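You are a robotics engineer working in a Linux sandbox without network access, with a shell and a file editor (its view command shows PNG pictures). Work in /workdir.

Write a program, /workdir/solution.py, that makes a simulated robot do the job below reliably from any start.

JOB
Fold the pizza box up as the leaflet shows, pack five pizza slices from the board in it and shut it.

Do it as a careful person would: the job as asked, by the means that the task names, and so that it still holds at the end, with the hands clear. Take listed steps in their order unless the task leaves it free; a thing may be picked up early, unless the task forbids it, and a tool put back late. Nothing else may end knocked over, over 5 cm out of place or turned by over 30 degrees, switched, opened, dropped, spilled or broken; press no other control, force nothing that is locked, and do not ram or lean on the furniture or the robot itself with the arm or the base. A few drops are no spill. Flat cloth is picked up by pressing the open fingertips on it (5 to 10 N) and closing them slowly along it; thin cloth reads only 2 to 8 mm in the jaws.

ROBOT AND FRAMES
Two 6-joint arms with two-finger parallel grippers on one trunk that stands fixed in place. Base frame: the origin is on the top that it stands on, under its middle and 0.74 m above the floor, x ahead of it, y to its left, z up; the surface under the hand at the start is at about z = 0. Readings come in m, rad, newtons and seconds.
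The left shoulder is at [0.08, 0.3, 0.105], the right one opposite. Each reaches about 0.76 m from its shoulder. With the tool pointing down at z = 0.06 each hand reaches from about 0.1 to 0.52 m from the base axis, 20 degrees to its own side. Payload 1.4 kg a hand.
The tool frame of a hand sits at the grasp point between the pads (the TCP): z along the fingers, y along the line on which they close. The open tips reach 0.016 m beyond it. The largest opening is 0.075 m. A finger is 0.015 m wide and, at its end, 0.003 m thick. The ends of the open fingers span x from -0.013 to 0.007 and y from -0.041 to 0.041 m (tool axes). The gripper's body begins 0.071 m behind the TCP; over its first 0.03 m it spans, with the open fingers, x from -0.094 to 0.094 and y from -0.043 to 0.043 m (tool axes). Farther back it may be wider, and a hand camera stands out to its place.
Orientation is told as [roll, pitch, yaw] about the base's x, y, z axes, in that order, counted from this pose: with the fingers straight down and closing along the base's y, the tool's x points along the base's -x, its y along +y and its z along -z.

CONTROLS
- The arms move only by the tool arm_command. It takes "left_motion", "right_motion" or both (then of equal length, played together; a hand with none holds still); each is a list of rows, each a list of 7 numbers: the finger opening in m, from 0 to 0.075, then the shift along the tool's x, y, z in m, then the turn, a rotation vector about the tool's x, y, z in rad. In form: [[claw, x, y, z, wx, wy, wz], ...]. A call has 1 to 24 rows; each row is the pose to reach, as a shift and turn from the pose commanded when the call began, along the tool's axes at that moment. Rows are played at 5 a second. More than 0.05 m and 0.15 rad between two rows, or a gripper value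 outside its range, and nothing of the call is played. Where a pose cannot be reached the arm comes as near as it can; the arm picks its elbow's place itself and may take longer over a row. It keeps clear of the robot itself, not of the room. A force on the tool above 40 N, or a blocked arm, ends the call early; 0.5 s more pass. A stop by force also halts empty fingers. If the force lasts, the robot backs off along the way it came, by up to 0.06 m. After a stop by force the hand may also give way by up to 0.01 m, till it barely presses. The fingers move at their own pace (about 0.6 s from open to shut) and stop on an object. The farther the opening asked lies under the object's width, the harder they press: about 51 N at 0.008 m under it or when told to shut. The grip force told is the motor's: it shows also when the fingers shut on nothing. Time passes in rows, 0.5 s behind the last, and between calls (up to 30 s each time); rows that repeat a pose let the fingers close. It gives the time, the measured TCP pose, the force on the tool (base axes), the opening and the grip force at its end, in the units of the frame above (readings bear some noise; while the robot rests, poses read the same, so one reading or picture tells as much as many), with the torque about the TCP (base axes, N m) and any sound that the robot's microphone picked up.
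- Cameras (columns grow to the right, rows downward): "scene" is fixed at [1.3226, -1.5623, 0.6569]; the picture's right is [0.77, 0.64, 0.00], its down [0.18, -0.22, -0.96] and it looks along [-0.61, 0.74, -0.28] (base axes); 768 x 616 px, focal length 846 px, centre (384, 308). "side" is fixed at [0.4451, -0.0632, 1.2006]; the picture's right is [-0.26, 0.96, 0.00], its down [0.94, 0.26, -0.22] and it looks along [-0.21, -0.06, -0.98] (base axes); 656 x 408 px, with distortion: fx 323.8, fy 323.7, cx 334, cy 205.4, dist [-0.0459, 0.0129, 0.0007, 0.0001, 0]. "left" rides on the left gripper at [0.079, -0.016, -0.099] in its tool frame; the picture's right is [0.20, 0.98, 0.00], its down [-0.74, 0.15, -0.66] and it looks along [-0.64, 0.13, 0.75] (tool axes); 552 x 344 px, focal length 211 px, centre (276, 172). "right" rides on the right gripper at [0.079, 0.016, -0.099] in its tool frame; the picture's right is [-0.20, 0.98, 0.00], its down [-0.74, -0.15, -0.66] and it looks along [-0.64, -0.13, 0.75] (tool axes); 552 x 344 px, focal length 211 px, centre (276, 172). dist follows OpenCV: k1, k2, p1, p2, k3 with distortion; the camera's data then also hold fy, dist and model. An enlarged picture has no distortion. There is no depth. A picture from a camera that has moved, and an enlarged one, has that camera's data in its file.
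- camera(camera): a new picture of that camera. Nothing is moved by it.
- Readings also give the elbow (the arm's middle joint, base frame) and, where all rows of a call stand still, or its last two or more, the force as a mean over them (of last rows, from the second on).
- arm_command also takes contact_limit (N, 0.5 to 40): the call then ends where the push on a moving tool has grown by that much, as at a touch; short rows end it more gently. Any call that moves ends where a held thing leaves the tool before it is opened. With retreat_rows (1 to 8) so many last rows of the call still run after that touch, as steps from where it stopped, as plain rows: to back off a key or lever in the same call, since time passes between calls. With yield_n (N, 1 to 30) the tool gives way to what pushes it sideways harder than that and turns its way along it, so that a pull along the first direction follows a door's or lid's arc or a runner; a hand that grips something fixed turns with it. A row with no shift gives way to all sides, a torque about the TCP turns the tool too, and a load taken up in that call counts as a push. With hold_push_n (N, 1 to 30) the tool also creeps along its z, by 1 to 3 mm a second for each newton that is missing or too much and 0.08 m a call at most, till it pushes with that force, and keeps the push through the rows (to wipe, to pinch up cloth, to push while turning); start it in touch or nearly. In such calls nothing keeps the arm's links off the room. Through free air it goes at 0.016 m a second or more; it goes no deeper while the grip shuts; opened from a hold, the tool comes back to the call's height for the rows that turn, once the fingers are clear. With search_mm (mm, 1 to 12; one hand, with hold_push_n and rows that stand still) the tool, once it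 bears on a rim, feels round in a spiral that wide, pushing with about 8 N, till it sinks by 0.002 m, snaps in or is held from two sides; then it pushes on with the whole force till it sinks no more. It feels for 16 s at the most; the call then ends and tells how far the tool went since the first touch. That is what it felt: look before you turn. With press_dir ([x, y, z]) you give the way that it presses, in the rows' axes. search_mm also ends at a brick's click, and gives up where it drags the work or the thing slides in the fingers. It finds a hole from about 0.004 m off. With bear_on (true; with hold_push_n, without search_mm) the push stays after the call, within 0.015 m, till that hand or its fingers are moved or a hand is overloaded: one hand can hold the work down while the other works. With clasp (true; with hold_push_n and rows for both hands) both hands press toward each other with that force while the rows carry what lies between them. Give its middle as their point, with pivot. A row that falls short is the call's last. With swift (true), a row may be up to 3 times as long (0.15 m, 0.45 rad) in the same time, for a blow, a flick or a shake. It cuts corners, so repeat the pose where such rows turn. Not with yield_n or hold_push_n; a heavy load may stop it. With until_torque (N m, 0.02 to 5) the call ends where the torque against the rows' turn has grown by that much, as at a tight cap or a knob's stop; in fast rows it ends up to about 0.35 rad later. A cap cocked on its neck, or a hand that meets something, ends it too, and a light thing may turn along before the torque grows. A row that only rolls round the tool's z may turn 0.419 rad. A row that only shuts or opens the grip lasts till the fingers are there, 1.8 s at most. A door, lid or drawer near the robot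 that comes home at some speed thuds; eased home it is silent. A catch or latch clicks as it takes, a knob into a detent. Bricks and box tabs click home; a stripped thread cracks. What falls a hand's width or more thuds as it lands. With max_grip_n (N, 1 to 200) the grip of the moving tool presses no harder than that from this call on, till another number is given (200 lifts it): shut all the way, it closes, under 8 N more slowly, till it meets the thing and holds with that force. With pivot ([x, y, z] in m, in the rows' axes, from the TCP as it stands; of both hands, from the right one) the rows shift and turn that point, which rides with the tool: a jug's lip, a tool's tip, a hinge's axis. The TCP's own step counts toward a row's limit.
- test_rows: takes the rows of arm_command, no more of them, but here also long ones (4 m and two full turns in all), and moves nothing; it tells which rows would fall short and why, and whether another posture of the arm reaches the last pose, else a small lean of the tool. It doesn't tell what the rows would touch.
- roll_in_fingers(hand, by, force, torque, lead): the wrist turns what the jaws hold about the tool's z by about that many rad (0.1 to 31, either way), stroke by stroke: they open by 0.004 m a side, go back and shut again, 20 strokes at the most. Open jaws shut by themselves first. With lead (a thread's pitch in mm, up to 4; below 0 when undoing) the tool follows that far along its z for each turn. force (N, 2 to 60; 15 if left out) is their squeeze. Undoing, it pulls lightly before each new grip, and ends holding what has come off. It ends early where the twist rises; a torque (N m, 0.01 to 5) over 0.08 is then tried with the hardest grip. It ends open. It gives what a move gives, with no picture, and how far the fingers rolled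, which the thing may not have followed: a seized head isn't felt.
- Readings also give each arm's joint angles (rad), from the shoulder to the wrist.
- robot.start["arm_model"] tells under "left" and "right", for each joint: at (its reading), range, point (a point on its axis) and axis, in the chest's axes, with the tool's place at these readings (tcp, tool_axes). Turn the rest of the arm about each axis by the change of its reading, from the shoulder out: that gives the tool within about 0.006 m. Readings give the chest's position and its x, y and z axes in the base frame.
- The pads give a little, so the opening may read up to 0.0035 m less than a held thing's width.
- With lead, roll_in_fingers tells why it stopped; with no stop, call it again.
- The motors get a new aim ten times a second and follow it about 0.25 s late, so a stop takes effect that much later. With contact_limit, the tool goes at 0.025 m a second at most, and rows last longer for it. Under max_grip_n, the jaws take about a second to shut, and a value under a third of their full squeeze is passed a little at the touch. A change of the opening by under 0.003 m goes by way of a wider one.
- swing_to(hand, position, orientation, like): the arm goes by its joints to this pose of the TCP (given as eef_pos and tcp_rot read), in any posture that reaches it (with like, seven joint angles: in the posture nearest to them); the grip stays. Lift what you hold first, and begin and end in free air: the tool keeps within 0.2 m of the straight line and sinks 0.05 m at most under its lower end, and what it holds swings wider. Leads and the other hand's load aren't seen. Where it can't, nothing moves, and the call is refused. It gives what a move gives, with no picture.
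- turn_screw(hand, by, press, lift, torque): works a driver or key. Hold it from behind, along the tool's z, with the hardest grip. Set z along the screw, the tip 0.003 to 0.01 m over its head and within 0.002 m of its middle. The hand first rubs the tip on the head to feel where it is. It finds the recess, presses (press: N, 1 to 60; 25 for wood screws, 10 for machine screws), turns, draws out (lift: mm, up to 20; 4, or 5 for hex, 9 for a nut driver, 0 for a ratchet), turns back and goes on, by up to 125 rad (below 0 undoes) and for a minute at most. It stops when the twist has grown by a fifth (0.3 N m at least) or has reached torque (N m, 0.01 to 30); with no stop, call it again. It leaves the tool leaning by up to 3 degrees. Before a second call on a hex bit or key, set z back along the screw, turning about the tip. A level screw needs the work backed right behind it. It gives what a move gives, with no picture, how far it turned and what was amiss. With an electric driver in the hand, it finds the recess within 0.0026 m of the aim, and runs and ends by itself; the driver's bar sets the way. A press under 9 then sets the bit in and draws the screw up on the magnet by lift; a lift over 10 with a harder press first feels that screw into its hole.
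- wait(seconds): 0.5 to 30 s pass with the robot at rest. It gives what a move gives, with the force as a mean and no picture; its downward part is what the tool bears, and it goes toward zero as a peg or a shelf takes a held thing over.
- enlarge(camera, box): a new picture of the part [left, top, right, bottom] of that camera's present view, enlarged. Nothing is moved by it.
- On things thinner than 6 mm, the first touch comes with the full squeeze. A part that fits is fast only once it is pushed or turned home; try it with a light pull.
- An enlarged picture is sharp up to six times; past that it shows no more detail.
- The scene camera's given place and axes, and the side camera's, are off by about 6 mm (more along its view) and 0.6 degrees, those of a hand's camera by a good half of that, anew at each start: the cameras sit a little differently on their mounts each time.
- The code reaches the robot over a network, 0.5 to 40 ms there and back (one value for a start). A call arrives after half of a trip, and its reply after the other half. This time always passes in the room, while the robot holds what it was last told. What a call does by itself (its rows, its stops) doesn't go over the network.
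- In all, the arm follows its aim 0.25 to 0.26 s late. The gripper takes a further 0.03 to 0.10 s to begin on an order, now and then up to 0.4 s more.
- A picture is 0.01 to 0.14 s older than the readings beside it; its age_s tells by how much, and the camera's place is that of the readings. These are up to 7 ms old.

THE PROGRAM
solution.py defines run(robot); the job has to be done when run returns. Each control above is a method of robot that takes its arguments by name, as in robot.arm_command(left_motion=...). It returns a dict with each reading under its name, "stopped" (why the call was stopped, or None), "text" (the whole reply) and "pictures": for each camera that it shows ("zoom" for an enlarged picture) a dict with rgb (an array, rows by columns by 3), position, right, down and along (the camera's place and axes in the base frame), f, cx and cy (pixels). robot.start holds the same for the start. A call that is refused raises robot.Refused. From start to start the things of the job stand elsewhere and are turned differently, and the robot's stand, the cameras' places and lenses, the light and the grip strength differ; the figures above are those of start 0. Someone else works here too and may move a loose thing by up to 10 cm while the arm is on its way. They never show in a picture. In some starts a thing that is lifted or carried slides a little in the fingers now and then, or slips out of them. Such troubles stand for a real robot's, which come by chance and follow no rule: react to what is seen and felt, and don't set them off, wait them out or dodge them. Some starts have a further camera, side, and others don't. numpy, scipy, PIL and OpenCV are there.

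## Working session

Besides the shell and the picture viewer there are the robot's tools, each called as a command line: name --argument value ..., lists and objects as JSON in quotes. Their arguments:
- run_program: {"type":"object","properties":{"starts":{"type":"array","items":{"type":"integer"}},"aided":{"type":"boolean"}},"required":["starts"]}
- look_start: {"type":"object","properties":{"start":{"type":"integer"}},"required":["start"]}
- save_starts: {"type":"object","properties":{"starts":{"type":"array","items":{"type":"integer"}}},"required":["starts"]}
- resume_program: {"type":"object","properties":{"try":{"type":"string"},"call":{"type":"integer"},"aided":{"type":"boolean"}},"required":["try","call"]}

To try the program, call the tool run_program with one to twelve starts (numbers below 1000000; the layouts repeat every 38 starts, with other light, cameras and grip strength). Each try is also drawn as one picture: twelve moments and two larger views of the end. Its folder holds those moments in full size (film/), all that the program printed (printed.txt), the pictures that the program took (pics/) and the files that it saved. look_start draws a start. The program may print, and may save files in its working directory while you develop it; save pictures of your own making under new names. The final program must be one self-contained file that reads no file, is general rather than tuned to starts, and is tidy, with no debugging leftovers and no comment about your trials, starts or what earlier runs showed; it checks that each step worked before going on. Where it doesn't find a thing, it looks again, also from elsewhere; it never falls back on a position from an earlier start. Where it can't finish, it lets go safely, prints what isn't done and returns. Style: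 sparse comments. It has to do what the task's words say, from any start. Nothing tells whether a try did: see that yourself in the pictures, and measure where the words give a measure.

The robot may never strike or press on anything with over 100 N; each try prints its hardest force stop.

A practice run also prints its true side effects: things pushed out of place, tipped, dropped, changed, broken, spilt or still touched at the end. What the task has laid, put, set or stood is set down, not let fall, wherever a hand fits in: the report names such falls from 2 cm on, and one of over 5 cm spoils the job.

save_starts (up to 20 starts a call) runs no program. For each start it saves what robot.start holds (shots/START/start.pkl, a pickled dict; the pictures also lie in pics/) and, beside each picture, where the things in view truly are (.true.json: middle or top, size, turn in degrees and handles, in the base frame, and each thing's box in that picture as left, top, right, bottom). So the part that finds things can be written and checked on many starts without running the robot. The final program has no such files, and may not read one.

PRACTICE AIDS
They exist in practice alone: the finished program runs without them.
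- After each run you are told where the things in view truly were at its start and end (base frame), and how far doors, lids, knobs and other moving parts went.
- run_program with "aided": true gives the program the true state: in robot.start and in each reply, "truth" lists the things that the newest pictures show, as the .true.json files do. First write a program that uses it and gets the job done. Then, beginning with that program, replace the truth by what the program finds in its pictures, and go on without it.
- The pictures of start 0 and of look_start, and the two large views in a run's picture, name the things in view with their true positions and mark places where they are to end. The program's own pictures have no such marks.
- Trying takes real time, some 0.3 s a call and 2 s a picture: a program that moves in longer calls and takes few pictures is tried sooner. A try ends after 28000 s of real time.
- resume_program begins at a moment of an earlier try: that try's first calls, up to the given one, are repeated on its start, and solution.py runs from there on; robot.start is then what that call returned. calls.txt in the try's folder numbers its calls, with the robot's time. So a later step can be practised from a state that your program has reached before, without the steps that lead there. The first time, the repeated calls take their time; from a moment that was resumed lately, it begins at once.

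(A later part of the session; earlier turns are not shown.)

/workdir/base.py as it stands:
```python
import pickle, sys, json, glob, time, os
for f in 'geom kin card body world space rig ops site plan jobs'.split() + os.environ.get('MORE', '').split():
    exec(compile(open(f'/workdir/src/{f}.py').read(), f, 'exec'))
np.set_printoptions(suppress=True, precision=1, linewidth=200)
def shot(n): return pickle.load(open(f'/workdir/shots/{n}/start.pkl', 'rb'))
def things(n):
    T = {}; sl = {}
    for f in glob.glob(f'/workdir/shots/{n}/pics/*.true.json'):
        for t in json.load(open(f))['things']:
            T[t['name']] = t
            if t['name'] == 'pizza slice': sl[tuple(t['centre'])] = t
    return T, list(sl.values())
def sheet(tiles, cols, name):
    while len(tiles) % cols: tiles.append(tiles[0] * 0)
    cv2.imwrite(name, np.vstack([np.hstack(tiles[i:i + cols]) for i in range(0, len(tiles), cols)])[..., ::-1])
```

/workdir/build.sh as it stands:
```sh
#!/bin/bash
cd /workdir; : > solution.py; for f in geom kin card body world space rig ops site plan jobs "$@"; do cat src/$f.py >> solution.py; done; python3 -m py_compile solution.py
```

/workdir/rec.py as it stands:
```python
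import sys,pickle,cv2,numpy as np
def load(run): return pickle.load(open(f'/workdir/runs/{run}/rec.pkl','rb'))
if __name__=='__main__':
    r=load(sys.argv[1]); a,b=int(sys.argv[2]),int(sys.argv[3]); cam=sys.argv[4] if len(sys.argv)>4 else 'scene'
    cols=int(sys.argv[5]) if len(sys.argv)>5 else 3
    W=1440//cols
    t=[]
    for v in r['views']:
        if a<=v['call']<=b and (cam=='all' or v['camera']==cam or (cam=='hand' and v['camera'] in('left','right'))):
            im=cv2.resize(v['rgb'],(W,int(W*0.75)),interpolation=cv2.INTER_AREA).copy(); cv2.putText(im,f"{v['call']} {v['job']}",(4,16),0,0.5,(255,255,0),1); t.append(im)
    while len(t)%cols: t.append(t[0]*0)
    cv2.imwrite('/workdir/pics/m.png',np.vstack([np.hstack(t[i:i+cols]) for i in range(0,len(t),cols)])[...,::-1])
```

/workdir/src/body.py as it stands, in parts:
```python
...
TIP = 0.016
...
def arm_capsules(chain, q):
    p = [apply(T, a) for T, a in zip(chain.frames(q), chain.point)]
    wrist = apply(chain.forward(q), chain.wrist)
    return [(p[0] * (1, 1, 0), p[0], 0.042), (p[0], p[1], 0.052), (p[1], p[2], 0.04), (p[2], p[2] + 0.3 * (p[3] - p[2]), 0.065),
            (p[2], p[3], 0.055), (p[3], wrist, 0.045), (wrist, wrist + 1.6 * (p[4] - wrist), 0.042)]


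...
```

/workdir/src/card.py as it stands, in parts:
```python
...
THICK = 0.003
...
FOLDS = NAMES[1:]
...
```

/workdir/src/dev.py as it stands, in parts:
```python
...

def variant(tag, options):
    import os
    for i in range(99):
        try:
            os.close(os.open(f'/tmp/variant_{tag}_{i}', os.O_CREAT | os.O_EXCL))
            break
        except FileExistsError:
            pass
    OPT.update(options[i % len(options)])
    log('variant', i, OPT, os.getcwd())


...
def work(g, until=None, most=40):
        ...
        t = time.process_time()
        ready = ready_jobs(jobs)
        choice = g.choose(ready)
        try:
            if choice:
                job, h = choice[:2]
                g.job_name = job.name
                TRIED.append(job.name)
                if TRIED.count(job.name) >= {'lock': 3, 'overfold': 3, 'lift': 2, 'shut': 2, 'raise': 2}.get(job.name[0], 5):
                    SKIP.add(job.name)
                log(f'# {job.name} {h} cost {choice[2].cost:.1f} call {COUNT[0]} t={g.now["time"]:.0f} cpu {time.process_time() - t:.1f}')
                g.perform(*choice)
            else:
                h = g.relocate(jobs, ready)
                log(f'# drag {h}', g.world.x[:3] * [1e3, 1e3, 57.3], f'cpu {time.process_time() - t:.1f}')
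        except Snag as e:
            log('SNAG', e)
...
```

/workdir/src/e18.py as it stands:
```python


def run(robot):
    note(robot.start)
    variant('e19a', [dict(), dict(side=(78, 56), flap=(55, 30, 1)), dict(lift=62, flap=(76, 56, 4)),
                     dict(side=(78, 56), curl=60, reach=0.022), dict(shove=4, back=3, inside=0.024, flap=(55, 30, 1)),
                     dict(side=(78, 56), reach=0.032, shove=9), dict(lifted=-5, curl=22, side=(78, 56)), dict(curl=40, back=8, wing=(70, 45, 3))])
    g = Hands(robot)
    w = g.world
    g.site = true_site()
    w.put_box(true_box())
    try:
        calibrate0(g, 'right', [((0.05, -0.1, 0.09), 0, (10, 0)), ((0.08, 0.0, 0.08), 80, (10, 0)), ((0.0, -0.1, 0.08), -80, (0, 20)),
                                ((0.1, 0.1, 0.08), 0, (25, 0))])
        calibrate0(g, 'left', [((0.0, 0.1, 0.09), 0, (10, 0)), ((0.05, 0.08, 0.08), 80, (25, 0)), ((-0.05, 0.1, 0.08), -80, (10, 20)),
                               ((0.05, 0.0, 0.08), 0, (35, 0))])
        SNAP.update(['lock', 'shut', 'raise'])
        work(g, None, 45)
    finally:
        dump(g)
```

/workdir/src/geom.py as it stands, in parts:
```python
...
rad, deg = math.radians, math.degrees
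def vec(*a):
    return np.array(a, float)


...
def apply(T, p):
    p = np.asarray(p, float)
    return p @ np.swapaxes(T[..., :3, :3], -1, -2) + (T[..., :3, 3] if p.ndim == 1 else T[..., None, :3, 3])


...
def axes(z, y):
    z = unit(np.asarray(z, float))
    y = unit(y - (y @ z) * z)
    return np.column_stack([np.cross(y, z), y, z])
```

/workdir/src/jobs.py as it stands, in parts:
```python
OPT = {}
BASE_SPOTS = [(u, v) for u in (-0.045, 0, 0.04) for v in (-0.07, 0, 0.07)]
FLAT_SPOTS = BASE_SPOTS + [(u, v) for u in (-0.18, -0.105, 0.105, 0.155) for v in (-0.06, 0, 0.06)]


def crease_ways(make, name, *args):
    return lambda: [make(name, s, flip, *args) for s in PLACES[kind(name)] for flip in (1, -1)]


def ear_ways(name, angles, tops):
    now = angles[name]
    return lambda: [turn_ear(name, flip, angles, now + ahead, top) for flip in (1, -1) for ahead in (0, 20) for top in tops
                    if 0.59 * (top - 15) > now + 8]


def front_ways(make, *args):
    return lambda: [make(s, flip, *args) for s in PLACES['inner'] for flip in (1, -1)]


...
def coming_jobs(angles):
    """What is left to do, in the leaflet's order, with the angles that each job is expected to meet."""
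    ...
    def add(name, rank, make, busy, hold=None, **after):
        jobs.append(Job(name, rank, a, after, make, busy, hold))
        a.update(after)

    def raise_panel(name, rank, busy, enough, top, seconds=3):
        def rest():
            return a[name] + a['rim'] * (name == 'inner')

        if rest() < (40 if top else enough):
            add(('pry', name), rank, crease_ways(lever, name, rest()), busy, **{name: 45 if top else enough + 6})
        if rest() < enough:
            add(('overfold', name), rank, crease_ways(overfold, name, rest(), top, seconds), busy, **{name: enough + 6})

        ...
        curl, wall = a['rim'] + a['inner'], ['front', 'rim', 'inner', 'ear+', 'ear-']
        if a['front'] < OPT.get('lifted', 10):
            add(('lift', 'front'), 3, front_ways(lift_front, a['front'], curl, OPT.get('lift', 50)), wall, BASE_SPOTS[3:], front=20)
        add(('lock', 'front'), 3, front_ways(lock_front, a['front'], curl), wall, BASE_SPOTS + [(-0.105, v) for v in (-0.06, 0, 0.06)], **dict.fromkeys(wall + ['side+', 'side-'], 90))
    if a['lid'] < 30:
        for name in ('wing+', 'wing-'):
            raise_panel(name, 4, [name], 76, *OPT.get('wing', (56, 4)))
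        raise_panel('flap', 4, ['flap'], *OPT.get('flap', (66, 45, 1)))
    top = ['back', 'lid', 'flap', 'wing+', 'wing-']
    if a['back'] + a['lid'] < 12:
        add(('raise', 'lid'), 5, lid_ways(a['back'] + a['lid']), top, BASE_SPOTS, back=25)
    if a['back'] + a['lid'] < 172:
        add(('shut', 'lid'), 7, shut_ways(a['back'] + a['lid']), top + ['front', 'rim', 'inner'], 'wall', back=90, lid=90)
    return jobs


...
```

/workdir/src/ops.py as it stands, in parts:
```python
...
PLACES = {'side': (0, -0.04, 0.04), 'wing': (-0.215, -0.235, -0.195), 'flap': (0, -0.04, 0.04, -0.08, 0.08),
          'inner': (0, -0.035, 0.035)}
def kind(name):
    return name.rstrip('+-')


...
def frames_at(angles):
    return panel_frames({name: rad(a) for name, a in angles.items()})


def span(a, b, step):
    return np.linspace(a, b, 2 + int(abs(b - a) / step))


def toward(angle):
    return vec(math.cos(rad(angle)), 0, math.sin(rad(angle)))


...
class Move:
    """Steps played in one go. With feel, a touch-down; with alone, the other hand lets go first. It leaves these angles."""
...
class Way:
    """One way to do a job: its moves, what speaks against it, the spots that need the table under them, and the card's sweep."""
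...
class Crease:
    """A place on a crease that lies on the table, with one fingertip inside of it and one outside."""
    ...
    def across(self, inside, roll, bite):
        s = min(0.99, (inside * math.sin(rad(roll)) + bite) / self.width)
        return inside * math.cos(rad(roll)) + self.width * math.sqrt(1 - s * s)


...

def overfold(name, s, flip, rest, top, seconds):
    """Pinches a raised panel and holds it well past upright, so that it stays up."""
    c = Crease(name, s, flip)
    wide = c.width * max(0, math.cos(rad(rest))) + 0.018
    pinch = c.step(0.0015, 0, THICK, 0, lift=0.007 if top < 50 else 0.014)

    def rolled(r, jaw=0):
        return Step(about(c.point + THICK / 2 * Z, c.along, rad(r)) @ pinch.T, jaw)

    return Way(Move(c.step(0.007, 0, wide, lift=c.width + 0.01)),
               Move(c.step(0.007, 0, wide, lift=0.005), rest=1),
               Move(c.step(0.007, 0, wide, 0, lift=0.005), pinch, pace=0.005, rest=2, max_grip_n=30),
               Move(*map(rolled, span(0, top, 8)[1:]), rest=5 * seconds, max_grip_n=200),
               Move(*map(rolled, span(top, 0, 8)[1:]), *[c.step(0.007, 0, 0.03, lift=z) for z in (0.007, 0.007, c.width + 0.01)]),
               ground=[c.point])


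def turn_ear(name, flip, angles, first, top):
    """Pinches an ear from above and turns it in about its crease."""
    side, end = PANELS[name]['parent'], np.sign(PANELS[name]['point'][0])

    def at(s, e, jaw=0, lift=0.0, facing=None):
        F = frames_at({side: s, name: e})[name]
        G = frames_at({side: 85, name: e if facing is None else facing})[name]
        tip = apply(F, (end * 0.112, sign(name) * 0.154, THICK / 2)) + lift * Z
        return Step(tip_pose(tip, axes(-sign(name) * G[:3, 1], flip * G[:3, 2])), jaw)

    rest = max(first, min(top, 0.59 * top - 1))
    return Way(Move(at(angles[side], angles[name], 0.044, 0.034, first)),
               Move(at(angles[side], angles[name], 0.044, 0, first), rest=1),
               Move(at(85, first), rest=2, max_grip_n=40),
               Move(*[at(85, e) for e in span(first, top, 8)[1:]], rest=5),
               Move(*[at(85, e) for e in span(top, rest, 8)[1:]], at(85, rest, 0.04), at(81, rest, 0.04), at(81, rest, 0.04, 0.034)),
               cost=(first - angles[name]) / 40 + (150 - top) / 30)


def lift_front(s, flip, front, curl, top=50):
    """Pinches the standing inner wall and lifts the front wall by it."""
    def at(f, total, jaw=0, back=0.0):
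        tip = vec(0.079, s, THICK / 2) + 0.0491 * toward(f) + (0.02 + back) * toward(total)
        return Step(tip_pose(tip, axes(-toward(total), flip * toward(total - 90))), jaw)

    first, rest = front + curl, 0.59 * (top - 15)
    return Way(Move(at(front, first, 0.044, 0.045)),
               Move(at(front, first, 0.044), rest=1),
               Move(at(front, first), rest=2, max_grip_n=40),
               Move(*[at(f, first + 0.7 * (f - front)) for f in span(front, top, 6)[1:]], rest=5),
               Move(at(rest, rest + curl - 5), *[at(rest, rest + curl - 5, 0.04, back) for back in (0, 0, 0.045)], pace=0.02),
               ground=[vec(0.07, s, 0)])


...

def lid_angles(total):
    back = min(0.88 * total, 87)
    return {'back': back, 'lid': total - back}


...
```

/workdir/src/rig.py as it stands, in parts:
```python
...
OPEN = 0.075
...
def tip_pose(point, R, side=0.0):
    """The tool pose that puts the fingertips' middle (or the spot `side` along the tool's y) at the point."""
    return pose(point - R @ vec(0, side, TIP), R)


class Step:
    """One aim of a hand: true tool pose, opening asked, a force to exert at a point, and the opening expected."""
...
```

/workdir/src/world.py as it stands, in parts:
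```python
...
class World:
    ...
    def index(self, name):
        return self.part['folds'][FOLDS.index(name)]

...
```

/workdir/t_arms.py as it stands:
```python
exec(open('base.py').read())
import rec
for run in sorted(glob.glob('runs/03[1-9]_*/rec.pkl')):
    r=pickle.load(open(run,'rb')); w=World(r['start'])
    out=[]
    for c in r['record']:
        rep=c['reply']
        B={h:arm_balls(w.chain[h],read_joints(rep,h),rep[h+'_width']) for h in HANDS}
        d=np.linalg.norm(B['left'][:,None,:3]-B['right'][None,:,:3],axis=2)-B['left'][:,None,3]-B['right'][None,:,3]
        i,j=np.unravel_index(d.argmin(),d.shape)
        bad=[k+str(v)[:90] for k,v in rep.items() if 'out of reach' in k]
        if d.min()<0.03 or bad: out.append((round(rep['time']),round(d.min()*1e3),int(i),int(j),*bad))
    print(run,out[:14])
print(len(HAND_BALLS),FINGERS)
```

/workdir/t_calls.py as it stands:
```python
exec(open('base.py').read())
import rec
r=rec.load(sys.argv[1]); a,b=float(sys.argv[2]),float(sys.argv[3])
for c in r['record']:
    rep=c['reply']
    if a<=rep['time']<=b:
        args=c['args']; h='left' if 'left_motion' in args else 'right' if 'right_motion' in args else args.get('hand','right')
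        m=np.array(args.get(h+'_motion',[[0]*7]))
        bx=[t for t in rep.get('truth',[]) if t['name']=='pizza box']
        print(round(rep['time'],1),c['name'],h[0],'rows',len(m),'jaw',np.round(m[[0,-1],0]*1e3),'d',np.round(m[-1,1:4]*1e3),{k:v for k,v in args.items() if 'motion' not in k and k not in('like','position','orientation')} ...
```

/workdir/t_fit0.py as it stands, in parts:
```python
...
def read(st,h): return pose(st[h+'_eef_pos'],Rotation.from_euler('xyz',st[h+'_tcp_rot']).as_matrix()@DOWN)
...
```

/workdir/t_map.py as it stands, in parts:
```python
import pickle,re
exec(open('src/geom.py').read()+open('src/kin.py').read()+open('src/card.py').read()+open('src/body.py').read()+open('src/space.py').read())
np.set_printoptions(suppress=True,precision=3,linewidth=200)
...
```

```bash
cd /workdir; grep -h -A8 "'turn', 'ear-'" runs/033_start191/log.txt | cut -c1-250 | head -16; grep -h -B3 -A4 "SNAG no free" runs/033_start115/log.txt | cut -c1-250; sed -i 's/03\[1-9\]/033/; s/d.min()<0.03 or bad/d.min()<0.0 or bad/; s/out\[:14\]/out[:3]/' t_arms.py; python3 t_arms.py | cut -c1-420; python3 t_calls.py 033_start191 205 260 | cut -c1-150 | head -14
```

```text
# ('turn', 'ear-') right cost 0.8 call 120 t=273 cpu 3.0
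   TEXT right hand out of reach, approached as far as the arm can: row 2 (row 2: the arm would meet the other arm; short by 0.015 m and 0.0 rad)
SNAG out of reach
   TEXT left hand out of reach, approached as far as the arm can: row 4 (row 4: the arm would meet the other arm; short by 0.017 m and 0.052 rad)
SNAG2 out of reach
   fit 0.68 err [2.1 2.9] 0.7
# ('turn', 'ear-') right cost 0.8 call 127 t=292 cpu 2.9
   TEXT right hand out of reach, approached as far as the arm can: row 1 (row 1: the arm would meet the other arm; short by 0.023 m and 0.0 rad)
SNAG out of reach
   fit 0.67 err [2.2 2.6] 0.6
# ('turn', 'ear-') right cost 0.8 call 132 t=304 cpu 2.0
   TEXT right hand out of reach, approached as far as the arm can: row 1 (row 1: the arm would meet the other arm; short by 0.022 m and 0.0 rad)
SNAG out of reach
   fit 0.67 err [2.5 2.7] 0.6
# ('turn', 'ear-') right cost 0.8 call 138 t=315 cpu 2.5
   TEXT right hand out of reach, approached as far as the arm can: row 1 (row 1: the arm would meet the other arm; short by 0.022 m and 0.0 rad)
  r tip=-82,-97,65 w=40 e=0,-1,-1 F=-0,1,-2 g=0 heel-=65 side-=80
   fit 0.67 err [3.4 3.5] 0.4
# ('turn', 'heel+') right cost 0.2 call 122 t=283 cpu 5.8
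SNAG no free path
   TEXT left hand out of reach, approached as far as the arm can: row 6 (row 6: joint 4 at its end (1 is at the shoulder); short by 0.012 m and 0.017 rad)
SNAG2 out of reach
   fit 0.71 err [2.8 3.9] 0.5
# ('turn', 'heel+') right cost 0.2 call 129 t=298 cpu 5.0
runs/033_start1/rec.pkl []
runs/033_start115/rec.pkl [(295, 85, 51, 51, 'left hand out of reach, approached as far as the arm canrow 6 (row 6: joint 4 at its end (1 is at the shoulder); short by 0.012 m and 0.017 rad)')]
runs/033_start153/rec.pkl []
runs/033_start191/rec.pkl [(290, -3, 59, 68, 'right hand out of reach, approached as far as the arm canrow 2 (row 2: the arm would meet the other arm; short by 0.015 m and 0.0 rad)'), (291, -2, 58, 68, 'left hand out of reach, approached as far as the arm canrow 4 (row 4: the arm would meet the other arm; short by 0.017 m and 0.052 rad)'), (292, -1, 58, 68)]
runs/033_start229/rec.pkl []
runs/033_start267/rec.pkl []
runs/033_start39/rec.pkl []
runs/033_start77/rec.pkl []
52 30
212.6 arm_command l rows 24 jaw [44. 44.] d [ 190. -272.   40.] {'max_grip_n': 200} pos [224.  25.  87.] w 44 F [ 0. -2. -0.] (array([ 294., -122.,   
213.9 arm_command l rows 4 jaw [44. 44.] d [-61.  -8.  11.] {'max_grip_n': 200} pos [166.   5.  79.] w 44 F [ 2. -2. -0.] (array([ 294., -122.,    2.]
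215.1 arm_command l rows 3 jaw [44. 44.] d [ 0. -4. 34.] {} pos [166.   1.  47.] w 44 F [0. 0. 1.] (array([ 294., -122.,    2.]), 3.0, 0) 
216.3 arm_command l rows 3 jaw [0. 0.] d [ 0.  7. -1.] {'max_grip_n': 40} pos [166.  -7.  48.] w 4 F [-0.  0.  0.] (array([ 294., -122.,    2.]), 3.0,
221.7 arm_command l rows 24 jaw [0. 0.] d [70. 19.  2.] {} pos [238. -25.  48.] w 2 F [ 2. -1.  4.] (array([ 294., -122.,    2.]), 3.0, 0) 
224.8 arm_command l rows 12 jaw [ 0. 40.] d [ 19. -35. -36.] {} pos [203. -43.  83.] w 40 F [ 1.  0. -1.] (array([ 294., -122.,    2.]), 3.0, 0) 
225.5 arm_command l rows 1 jaw [40. 40.] d [0. 0. 0.] {} pos [202. -40.  84.] w 40 F [ 0.  0. -1.] (array([ 294., -122.,    2.]), 3.0, 0) 
232.7 arm_command r rows 6 jaw [0. 0.] d [  1.  -4. -56.] {} pos [ 455. -178.   58.] w 0 F [ 1. -1. -1.] (array([ 294., -122.,    2.]), 3.0, 0) 
241.2 arm_command l rows 8 jaw [40. 40.] d [142.  65. -68.] {'max_grip_n': 200} pos [276. 105. 132.] w 40 F [ 2. -3.  1.] (array([ 294., -122.,    2.]
251.0 arm_command r rows 24 jaw [0. 0.] d [ 179. -184. -224.] {'max_grip_n': 200} pos [247. -33. 289.] w 0 F [1. 2. 2.] (array([ 294., -122.,    2.]),
254.1 arm_command r rows 13 jaw [0. 0.] d [225.  16. 132.] {'max_grip_n': 200} pos [122. -87.  65.] w 0 F [1. 0. 1.] (array([ 294., -122.,    2.]), 3.
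255.2 arm_command r rows 3 jaw [0. 0.] d [-2.  1. 34.] {} pos [123. -82.  30.] w 0 F [0. 0. 0.] (array([ 294., -122.,    2.]), 3.0, 0) 
256.4 arm_command r rows 3 jaw [0. 0.] d [-6.  1. 10.] {} pos [123. -80.  23.] w 0 F [ 0. -0. 11.] (array([ 294., -122.,    2.]), 3.0, 0) 
257.3 arm_command r rows 2 jaw [0. 0.] d [-3.  1.  3.] {} pos [123. -80.  23.] w 0 F [-0.  1. 17.] (array([ 294., -122.,    2.]), 3.0, 0) 
```

```bash
cd /workdir; python3 - <<'E'
def sub(path, a, b):
    s=open(path).read(); assert a in s,(path,a); open(path,'w').write(s.replace(a,b,1))
def cut(path, a, b, new):
    s=open(path).read(); i=s.index(a); j=s.index(b,i); open(path,'w').write(s[:i]+new+s[j:])
cut('src/ops.py','def overfold','def turn_ear','''def press_over(name, s, flip, rest, top, roll):
    """One fingertip pins the card; the other presses a raised panel nearly flat, so that it springs back to upright."""
    c = Crease(name, s, flip)
    inside = min(c.width - 0.006, 0.067 - c.width * math.cos(rad(rest)))
    most = min(top, roll + deg(math.acos((0.004 - inside * math.cos(rad(roll))) / c.width)))
    bite = c.width * math.sin(rad(rest))
    first, last = c.across(inside, roll, bite), inside * math.sin(rad(most)) / math.sin(rad(most - roll)) + 0.001

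    def at(r, width, press):
        return c.step(inside, r, width, press=press, lift=0.003 * math.sin(rad(r)))

    return Way(Move(c.step(inside, 0, OPEN, lift=0.02 + bite)),
               Move(c.step(inside, 0, OPEN), feel=(0, -flip * OPEN / 2, TIP)),
               Move(at(0, c.across(inside, 0, bite), 12), *[at(r, c.across(inside, r, bite), 18 - r / 8) for r in span(0, roll, 7)[1:]],
                    *[at(roll, w, 12) for w in span(first, last, 0.005)[1:]], max_grip_n=OPT.get('crush', 25), rest=10),
               Move(*[at(roll * (1 - k), last + k * (0.066 - last), 6) for k in np.linspace(0, 1, 10)[1:]],
                    c.step(inside - 0.008, 0, OPEN, lift=0.005), c.step(inside - 0.008, 0, OPEN, lift=c.width + 0.012)),
               cost=(top - most) / 12 + roll / 100, ground=[c.point - inside * c.out])


''')
cut('src/ops.py','def lift_front','def lid_angles','''def wall_spot(front, curl, reach, s):
    """A spot on the outside of the inner wall."""
    return apply(frames_at({'front': front, 'rim': 0.6 * curl, 'inner': 0.4 * curl})['inner'], (0.1348 + reach, s, 0))


def raise_front(s, flip, front, curl, tilt):
    """The shut fingers scoop the inner wall's edge up, then slide down onto the front wall and push it upright."""
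    R = axes(toward(270 - tilt), flip * toward(-tilt))

    def step(tip, push=0, up=0):
        return Step(tip_pose(tip, R, -flip * 0.003), 0, -push * X + up * Z)

    def face(f):
        return vec(0.079, s, THICK / 2) + THICK / 2 * toward(f - 90) + 0.037 * toward(f)

    edge = wall_spot(front, curl, 0.047, s)
    start = vec(edge[0] + 0.014, s, 0)
    under = vec(edge[0] - 0.003, s, 0.001) - edge
    scoop = OPT.get('scoop', 7)
    arc = [step(wall_spot(front + k * (35 - front), curl + k * max(0, 35 - curl), 0.047, s) + under, scoop, 4 * (1 - k))
           for k in np.linspace(0, 1, 9)]
    return Way(Move(step(start + 0.04 * toward(90 - tilt) + 0.02 * Z)),
               Move(step(start), feel=(0, 0, TIP)),
               Move(step(start + 0.001 * Z), *arc, pace=0.01),
               Move(*[step(face(f), 9 + f / 25) for f in span(50, 91, 8)], pace=0.012, rest=10),
               Move(*[step(face(f), (f - 45) / 5) for f in span(91, 45, 12)[1:]], step(face(45) + 0.025 * X),
                    step(face(45) + 0.045 * X + 0.06 * Z), pace=0.02),
               cost=(30 - tilt) / 30, ground=[vec(0.07, s, 0), start])


def lock_front(s, flip, front, curl, tilt):
    """The leading fingertip rides the inner wall over and down; the other backs the front wall. Then they pinch both."""
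    def step(tip, tilt, width, push=0, press=0, jaw=None):
        R = axes(toward(270 - tilt), flip * toward(-tilt))
        return Step(tip_pose(tip, R, -flip * width / 2), width if jaw is None else jaw, -push * X - press * Z, tip, width)

    def pinching(c):
        tip = wall_spot(90, c, np.interp(c, (125, 180), (reach, 0.036)), s)
        lean = min(tilt, deg(math.atan2(tip[2] - 0.014, 0.0805 - tip[0]))) * np.interp(c, (110, 175), (1, 0))
        return step(tip, lean, (0.0805 - tip[0]) / math.cos(rad(lean)), np.interp(c, (80, 120), (shove, OPT.get('back', 7))), 7)

    wide, reach, shove = 0.056, OPT.get('reach', 0.03), OPT.get('shove', 10)
    level = min(0.04 + wide * math.sin(rad(tilt)), wall_spot(front, curl, reach, s)[2] + 0.002)
    start = vec(wall_spot(front, curl, 0.02, s)[0] + 0.028, s, level)
    home = wall_spot(90, 180, 0.036, s)
    return Way(Move(step(start + 0.04 * toward(90 - tilt), tilt, wide)),
               Move(step(start, tilt, wide), rest=1),
               Move(step(start - 0.025 * X, tilt, wide, 3), step(vec(0.052, s, level), tilt, wide, shove, 6), pace=0.008, rest=1, max_grip_n=200),
               Move(*map(pinching, span(max(78, curl + 20), 105, 7)), pace=0.005, rest=1),
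               Move(*map(pinching, span(105, 135, 7)[1:]), rest=1),
               Move(*map(pinching, span(135, 168, 7)[1:]), step(home, 0, 0.01, OPT.get('back', 7), 4, 0), rest=5),
               Move(step(home, 0, 0.01, jaw=0), *[step(home - 0.012 * X + z * Z, 0, 0.034) for z in (0, 0, 0, 0.055)]),
               cost=(30 - tilt) / 15, ground=[vec(0.07, s, 0)])


''')
sub('src/ops.py',"at(81, rest, 0.04), at(81, rest, 0.04, 0.034))","at(87, rest, 0.04, 0.034))")
s=open('src/ops.py').read().replace('at(85, ','at(87, ').replace('{side: 85,','{side: 87,'); open('src/ops.py','w').write(s)
cut('src/jobs.py','def crease_ways','def ear_ways','''def crease_ways(make, name, *options):
    return lambda: [make(name, s, flip, *args) for s in PLACES[kind(name)] for flip in (1, -1) for args in options]


''')
sub('src/jobs.py',"[make(s, flip, *args) for s in PLACES['inner'] for flip in (1, -1)]","[make(s, flip, *args, tilt) for s in PLACES['inner'] for flip in (1, -1) for tilt in (30, 20)]")
cut('src/jobs.py','    def raise_panel',"    top = ['back'",'''    def raise_panel(name, rank, busy, enough, top):
        if a[name] < 27:
            add(('pry', name), rank, crease_ways(lever, name, (a[name],)), busy, **{name: 38})
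        if a[name] < enough:
            add(('press', name), rank, crease_ways(press_over, name, *[(a[name], top, roll) for roll in (32, 40, 48)]), busy, **{name: enough + 5})

    if a['front'] < 80 or a['rim'] + a['inner'] < 165:
        wall = ['front', 'rim', 'inner', 'ear+', 'ear-']
        for s in '+-':
            if max(a['ear' + s], a['heel' + s]) < 25:
                raise_panel('side' + s, 0, [n + s for n in ('side', 'ear', 'heel')], *OPT.get('side', (85, 160)))
        for name in ('ear+', 'ear-', 'heel+', 'heel-'):
            busy = [n + name[-1] for n in ('side', kind(name))]
            if a[name] < 25:
                add(('turn', name), 1, ear_ways(name, dict(a), (145, 125, 95, 70)), busy, FLAT_SPOTS, **{name: 35})
            if a[name] < 58:
                add(('finish', name), 1, ear_ways(name, dict(a), (145, 125)), busy, FLAT_SPOTS, **{name: 68})
        if a['front'] < 30:
            if a['front'] < 5 and a['rim'] + a['inner'] < OPT.get('curl', 9):
                add(('pry', 'inner'), 2, crease_ways(lever, 'inner', (a['rim'] + a['inner'],)), wall[:3], rim=15)
            add(('raise', 'front'), 3, front_ways(raise_front, a['front'], a['rim'] + a['inner']), wall, BASE_SPOTS, front=48, rim=30)
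        add(('lock', 'front'), 3, front_ways(lock_front, a['front'], a['rim'] + a['inner']), wall, BASE_SPOTS + BACK_SPOTS,
            **dict.fromkeys(wall + ['side+', 'side-'], 90))
    if a['lid'] < 30:
        for name in ('wing+', 'wing-'):
            raise_panel(name, 4, [name], *OPT.get('wing', (80, 155)))
        raise_panel('flap', 4, ['flap'], *OPT.get('flap', (70, 140)))
''')
sub('src/jobs.py',"FLAT_SPOTS =","BACK_SPOTS = [(-0.105, v) for v in (-0.06, 0, 0.06)]\nFLAT_SPOTS =")
sub('src/body.py',"(p[3] - p[2]), 0.065)","(p[3] - p[2]), 0.078)")
sub('src/dev.py',"{'lock': 3, 'overfold': 3, 'lift': 2, 'shut': 2, 'raise': 2}.get(job.name[0], 5)","{'lock': 2, 'press': 3, 'shut': 2, 'raise': 3}.get(job.name[0], 4)")
cut('src/e18.py',"    variant(","    g = Hands",'''    variant('e19b', [dict(), dict(curl=18, flap=(55, 115), shove=7, back=5), dict(side=(87, 165), flap=(82, 160), wing=(86, 165), shove=13),
                     dict(curl=5, scoop=10, reach=0.025, wing=(70, 140)), dict(curl=18, crush=35, flap=(55, 115), wing=(86, 165))])
''')
sub('src/e18.py',"['lock', 'shut', 'raise']","['lock', 'shut', 'raise']")
E
cat > t_lock.py <<'E'
exec(open('base.py').read())
for w in (raise_front(0,1,0,12,30),lock_front(0,1,48,30,30),press_over('side+',0,1,35,160,48),press_over('side+',0,1,70,160,32)):
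    print(w.cost)
    for m in w.moves: print('  ',[(*np.round(apply(s.T,(0,-s.span/2,TIP))*1e3).astype(int).tolist(),round(s.span*1e3),round(deg(math.acos(-s.T[2,2]*0.99999)))) for s in m.steps])
a=dict.fromkeys(FOLDS,0.0)
for j in coming_jobs(a): print(j.name,len(j.ways),end='; ')
E
python3 t_lock.py
```

```text
0.0
   [(218, 0, 53, 0, 30)]
   [(198, 0, -2, 0, 30)]
   [(198, 0, -1, 0, 30), (181, 0, -1, 0, 30), (179, 0, 10, 0, 30), (176, 0, 20, 0, 30), (172, 0, 29, 0, 30), (168, 0, 38, 0, 30), (162, 0, 47, 0, 30), (155, 0, 55, 0, 30), (148, 0, 62, 0, 30), (140, 0, 68, 0, 30)]
   [(107, 0, 27, 0, 30), (103, 0, 30, 0, 30), (99, 0, 32, 0, 30), (95, 0, 34, 0, 30), (91, 0, 36, 0, 30), (87, 0, 37, 0, 30), (82, 0, 37, 0, 30)]
   [(90, 0, 36, 0, 30), (97, 0, 34, 0, 30), (103, 0, 30, 0, 30), (109, 0, 25, 0, 30), (134, 0, 25, 0, 30), (154, 0, 85, 0, 30)]
0.0
   [(168, 0, 103, 56, 30)]
   [(148, 0, 68, 56, 30)]
   [(123, 0, 68, 56, 30), (52, 0, 68, 56, 30)]
   [(45, 0, 63, 41, 30), (44, 0, 59, 42, 30), (43, 0, 55, 43, 30), (43, 0, 51, 43, 30), (44, 0, 47, 43, 30)]
   [(44, 0, 44, 42, 30), (45, 0, 41, 39, 27), (47, 0, 37, 37, 24), (48, 0, 34, 35, 21), (49, 0, 31, 33, 17)]
   [(51, 0, 27, 30, 13), (54, 0, 24, 27, 8), (57, 0, 21, 24, 5), (60, 0, 18, 20, 2), (64, 0, 16, 17, 1), (71, 0, 13, 10, 0)]
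   [(71, 0, 13, 10, 0), (59, 0, 13, 34, 0), (59, 0, 13, 34, 0), (59, 0, 13, 34, 0), (59, 0, 68, 34, 0)]
0.94939157781906
   [(0, 100, 51, 75, 0)]
   [(0, 100, 3, 75, 0)]
   [(0, 100, 3, 67, 0), (0, 100, 3, 64, 7), (0, 100, 4, 61, 14), (0, 100, 4, 57, 21), (0, 100, 4, 52, 27), (0, 100, 5, 45, 34), (0, 100, 5, 38, 41), (0, 100, 5, 28, 48), (0, 100, 5, 25, 48), (0, 100, 5, 21, 48), (0, 100, 5, 17, 48), (0, 100, 5, 13, 48)]
   [(0, 100, 5, 19, 43), (0, 100, 5, 25, 37), (0, 100, 5, 31, 32), (0, 100, 4, 37, 27), (0, 100, 4, 42, 21), (0, 100, 4, 48, 16), (0, 100, 4, 54, 11), (0, 100, 3, 60, 5), (0, 100, 3, 66, 0), (0, 108, 8, 75, 0), (0, 108, 64, 75, 0)]
0.32
   [(0, 83, 69, 75, 0)]
   [(0, 83, 3, 75, 0)]
   [(0, 83, 3, 60, 0), (0, 83, 3, 50, 6), (0, 83, 4, 49, 13), (0, 83, 4, 48, 19), (0, 83, 4, 46, 26), (0, 83, 5, 44, 32), (0, 83, 5, 39, 32), (0, 83, 5, 34, 32), (0, 83, 5, 29, 32), (0, 83, 5, 25, 32), (0, 83, 5, 20, 32)]
   [(0, 83, 4, 25, 28), (0, 83, 4, 30, 25), (0, 83, 4, 35, 21), (0, 83, 4, 40, 18), (0, 83, 4, 45, 14), (0, 83, 4, 51, 11), (0, 83, 3, 56, 7), (0, 83, 3, 61, 4), (0, 83, 3, 66, 0), (0, 91, 8, 75, 0), (0, 91, 64, 75, 0)]
('pry', 'side+') 6; ('press', 'side+') 18; ('pry', 'side-') 6; ('press', 'side-') 18; ('turn', 'ear+') 16; ('finish', 'ear+') 8; ('turn', 'ear-') 16; ('finish', 'ear-') 8; ('turn', 'heel+') 16; ('finish', 'heel+') 8; ('turn', 'heel-') 16; ('finish', 'heel-') 8; ('pry', 'inner') 4; ('raise', 'front') 12; ('lock', 'front') 12; ('pry', 'wing+') 6; ('press', 'wing+') 18; ('pry', 'wing-') 6; ('press', 'wing-') 18; ('pry', 'flap') 6; ('press', 'flap') 20; ('raise', 'lid') 14; ('shut', 'lid') 36; 
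```

```bash
cd /workdir; python3 - <<'E'
def sub(path, a, b):
    s=open(path).read(); assert a in s,(path,a); open(path,'w').write(s.replace(a,b,1))
sub('src/ops.py',"start = vec(edge[0] + 0.014, s, 0)","start = vec(edge[0] + 0.014, s, 0.006 * math.sin(rad(tilt)))")
sub('src/ops.py',"under = vec(edge[0] - 0.003, s, 0.001) - edge","under = start - 0.017 * X + 0.001 * Z - edge")
sub('src/ops.py',"Move(step(start), feel=(0, 0, TIP))","Move(step(start), feel=(0, flip * 0.003, TIP))")
E
./build.sh dbg dev e18
```

```text
(no output)
```

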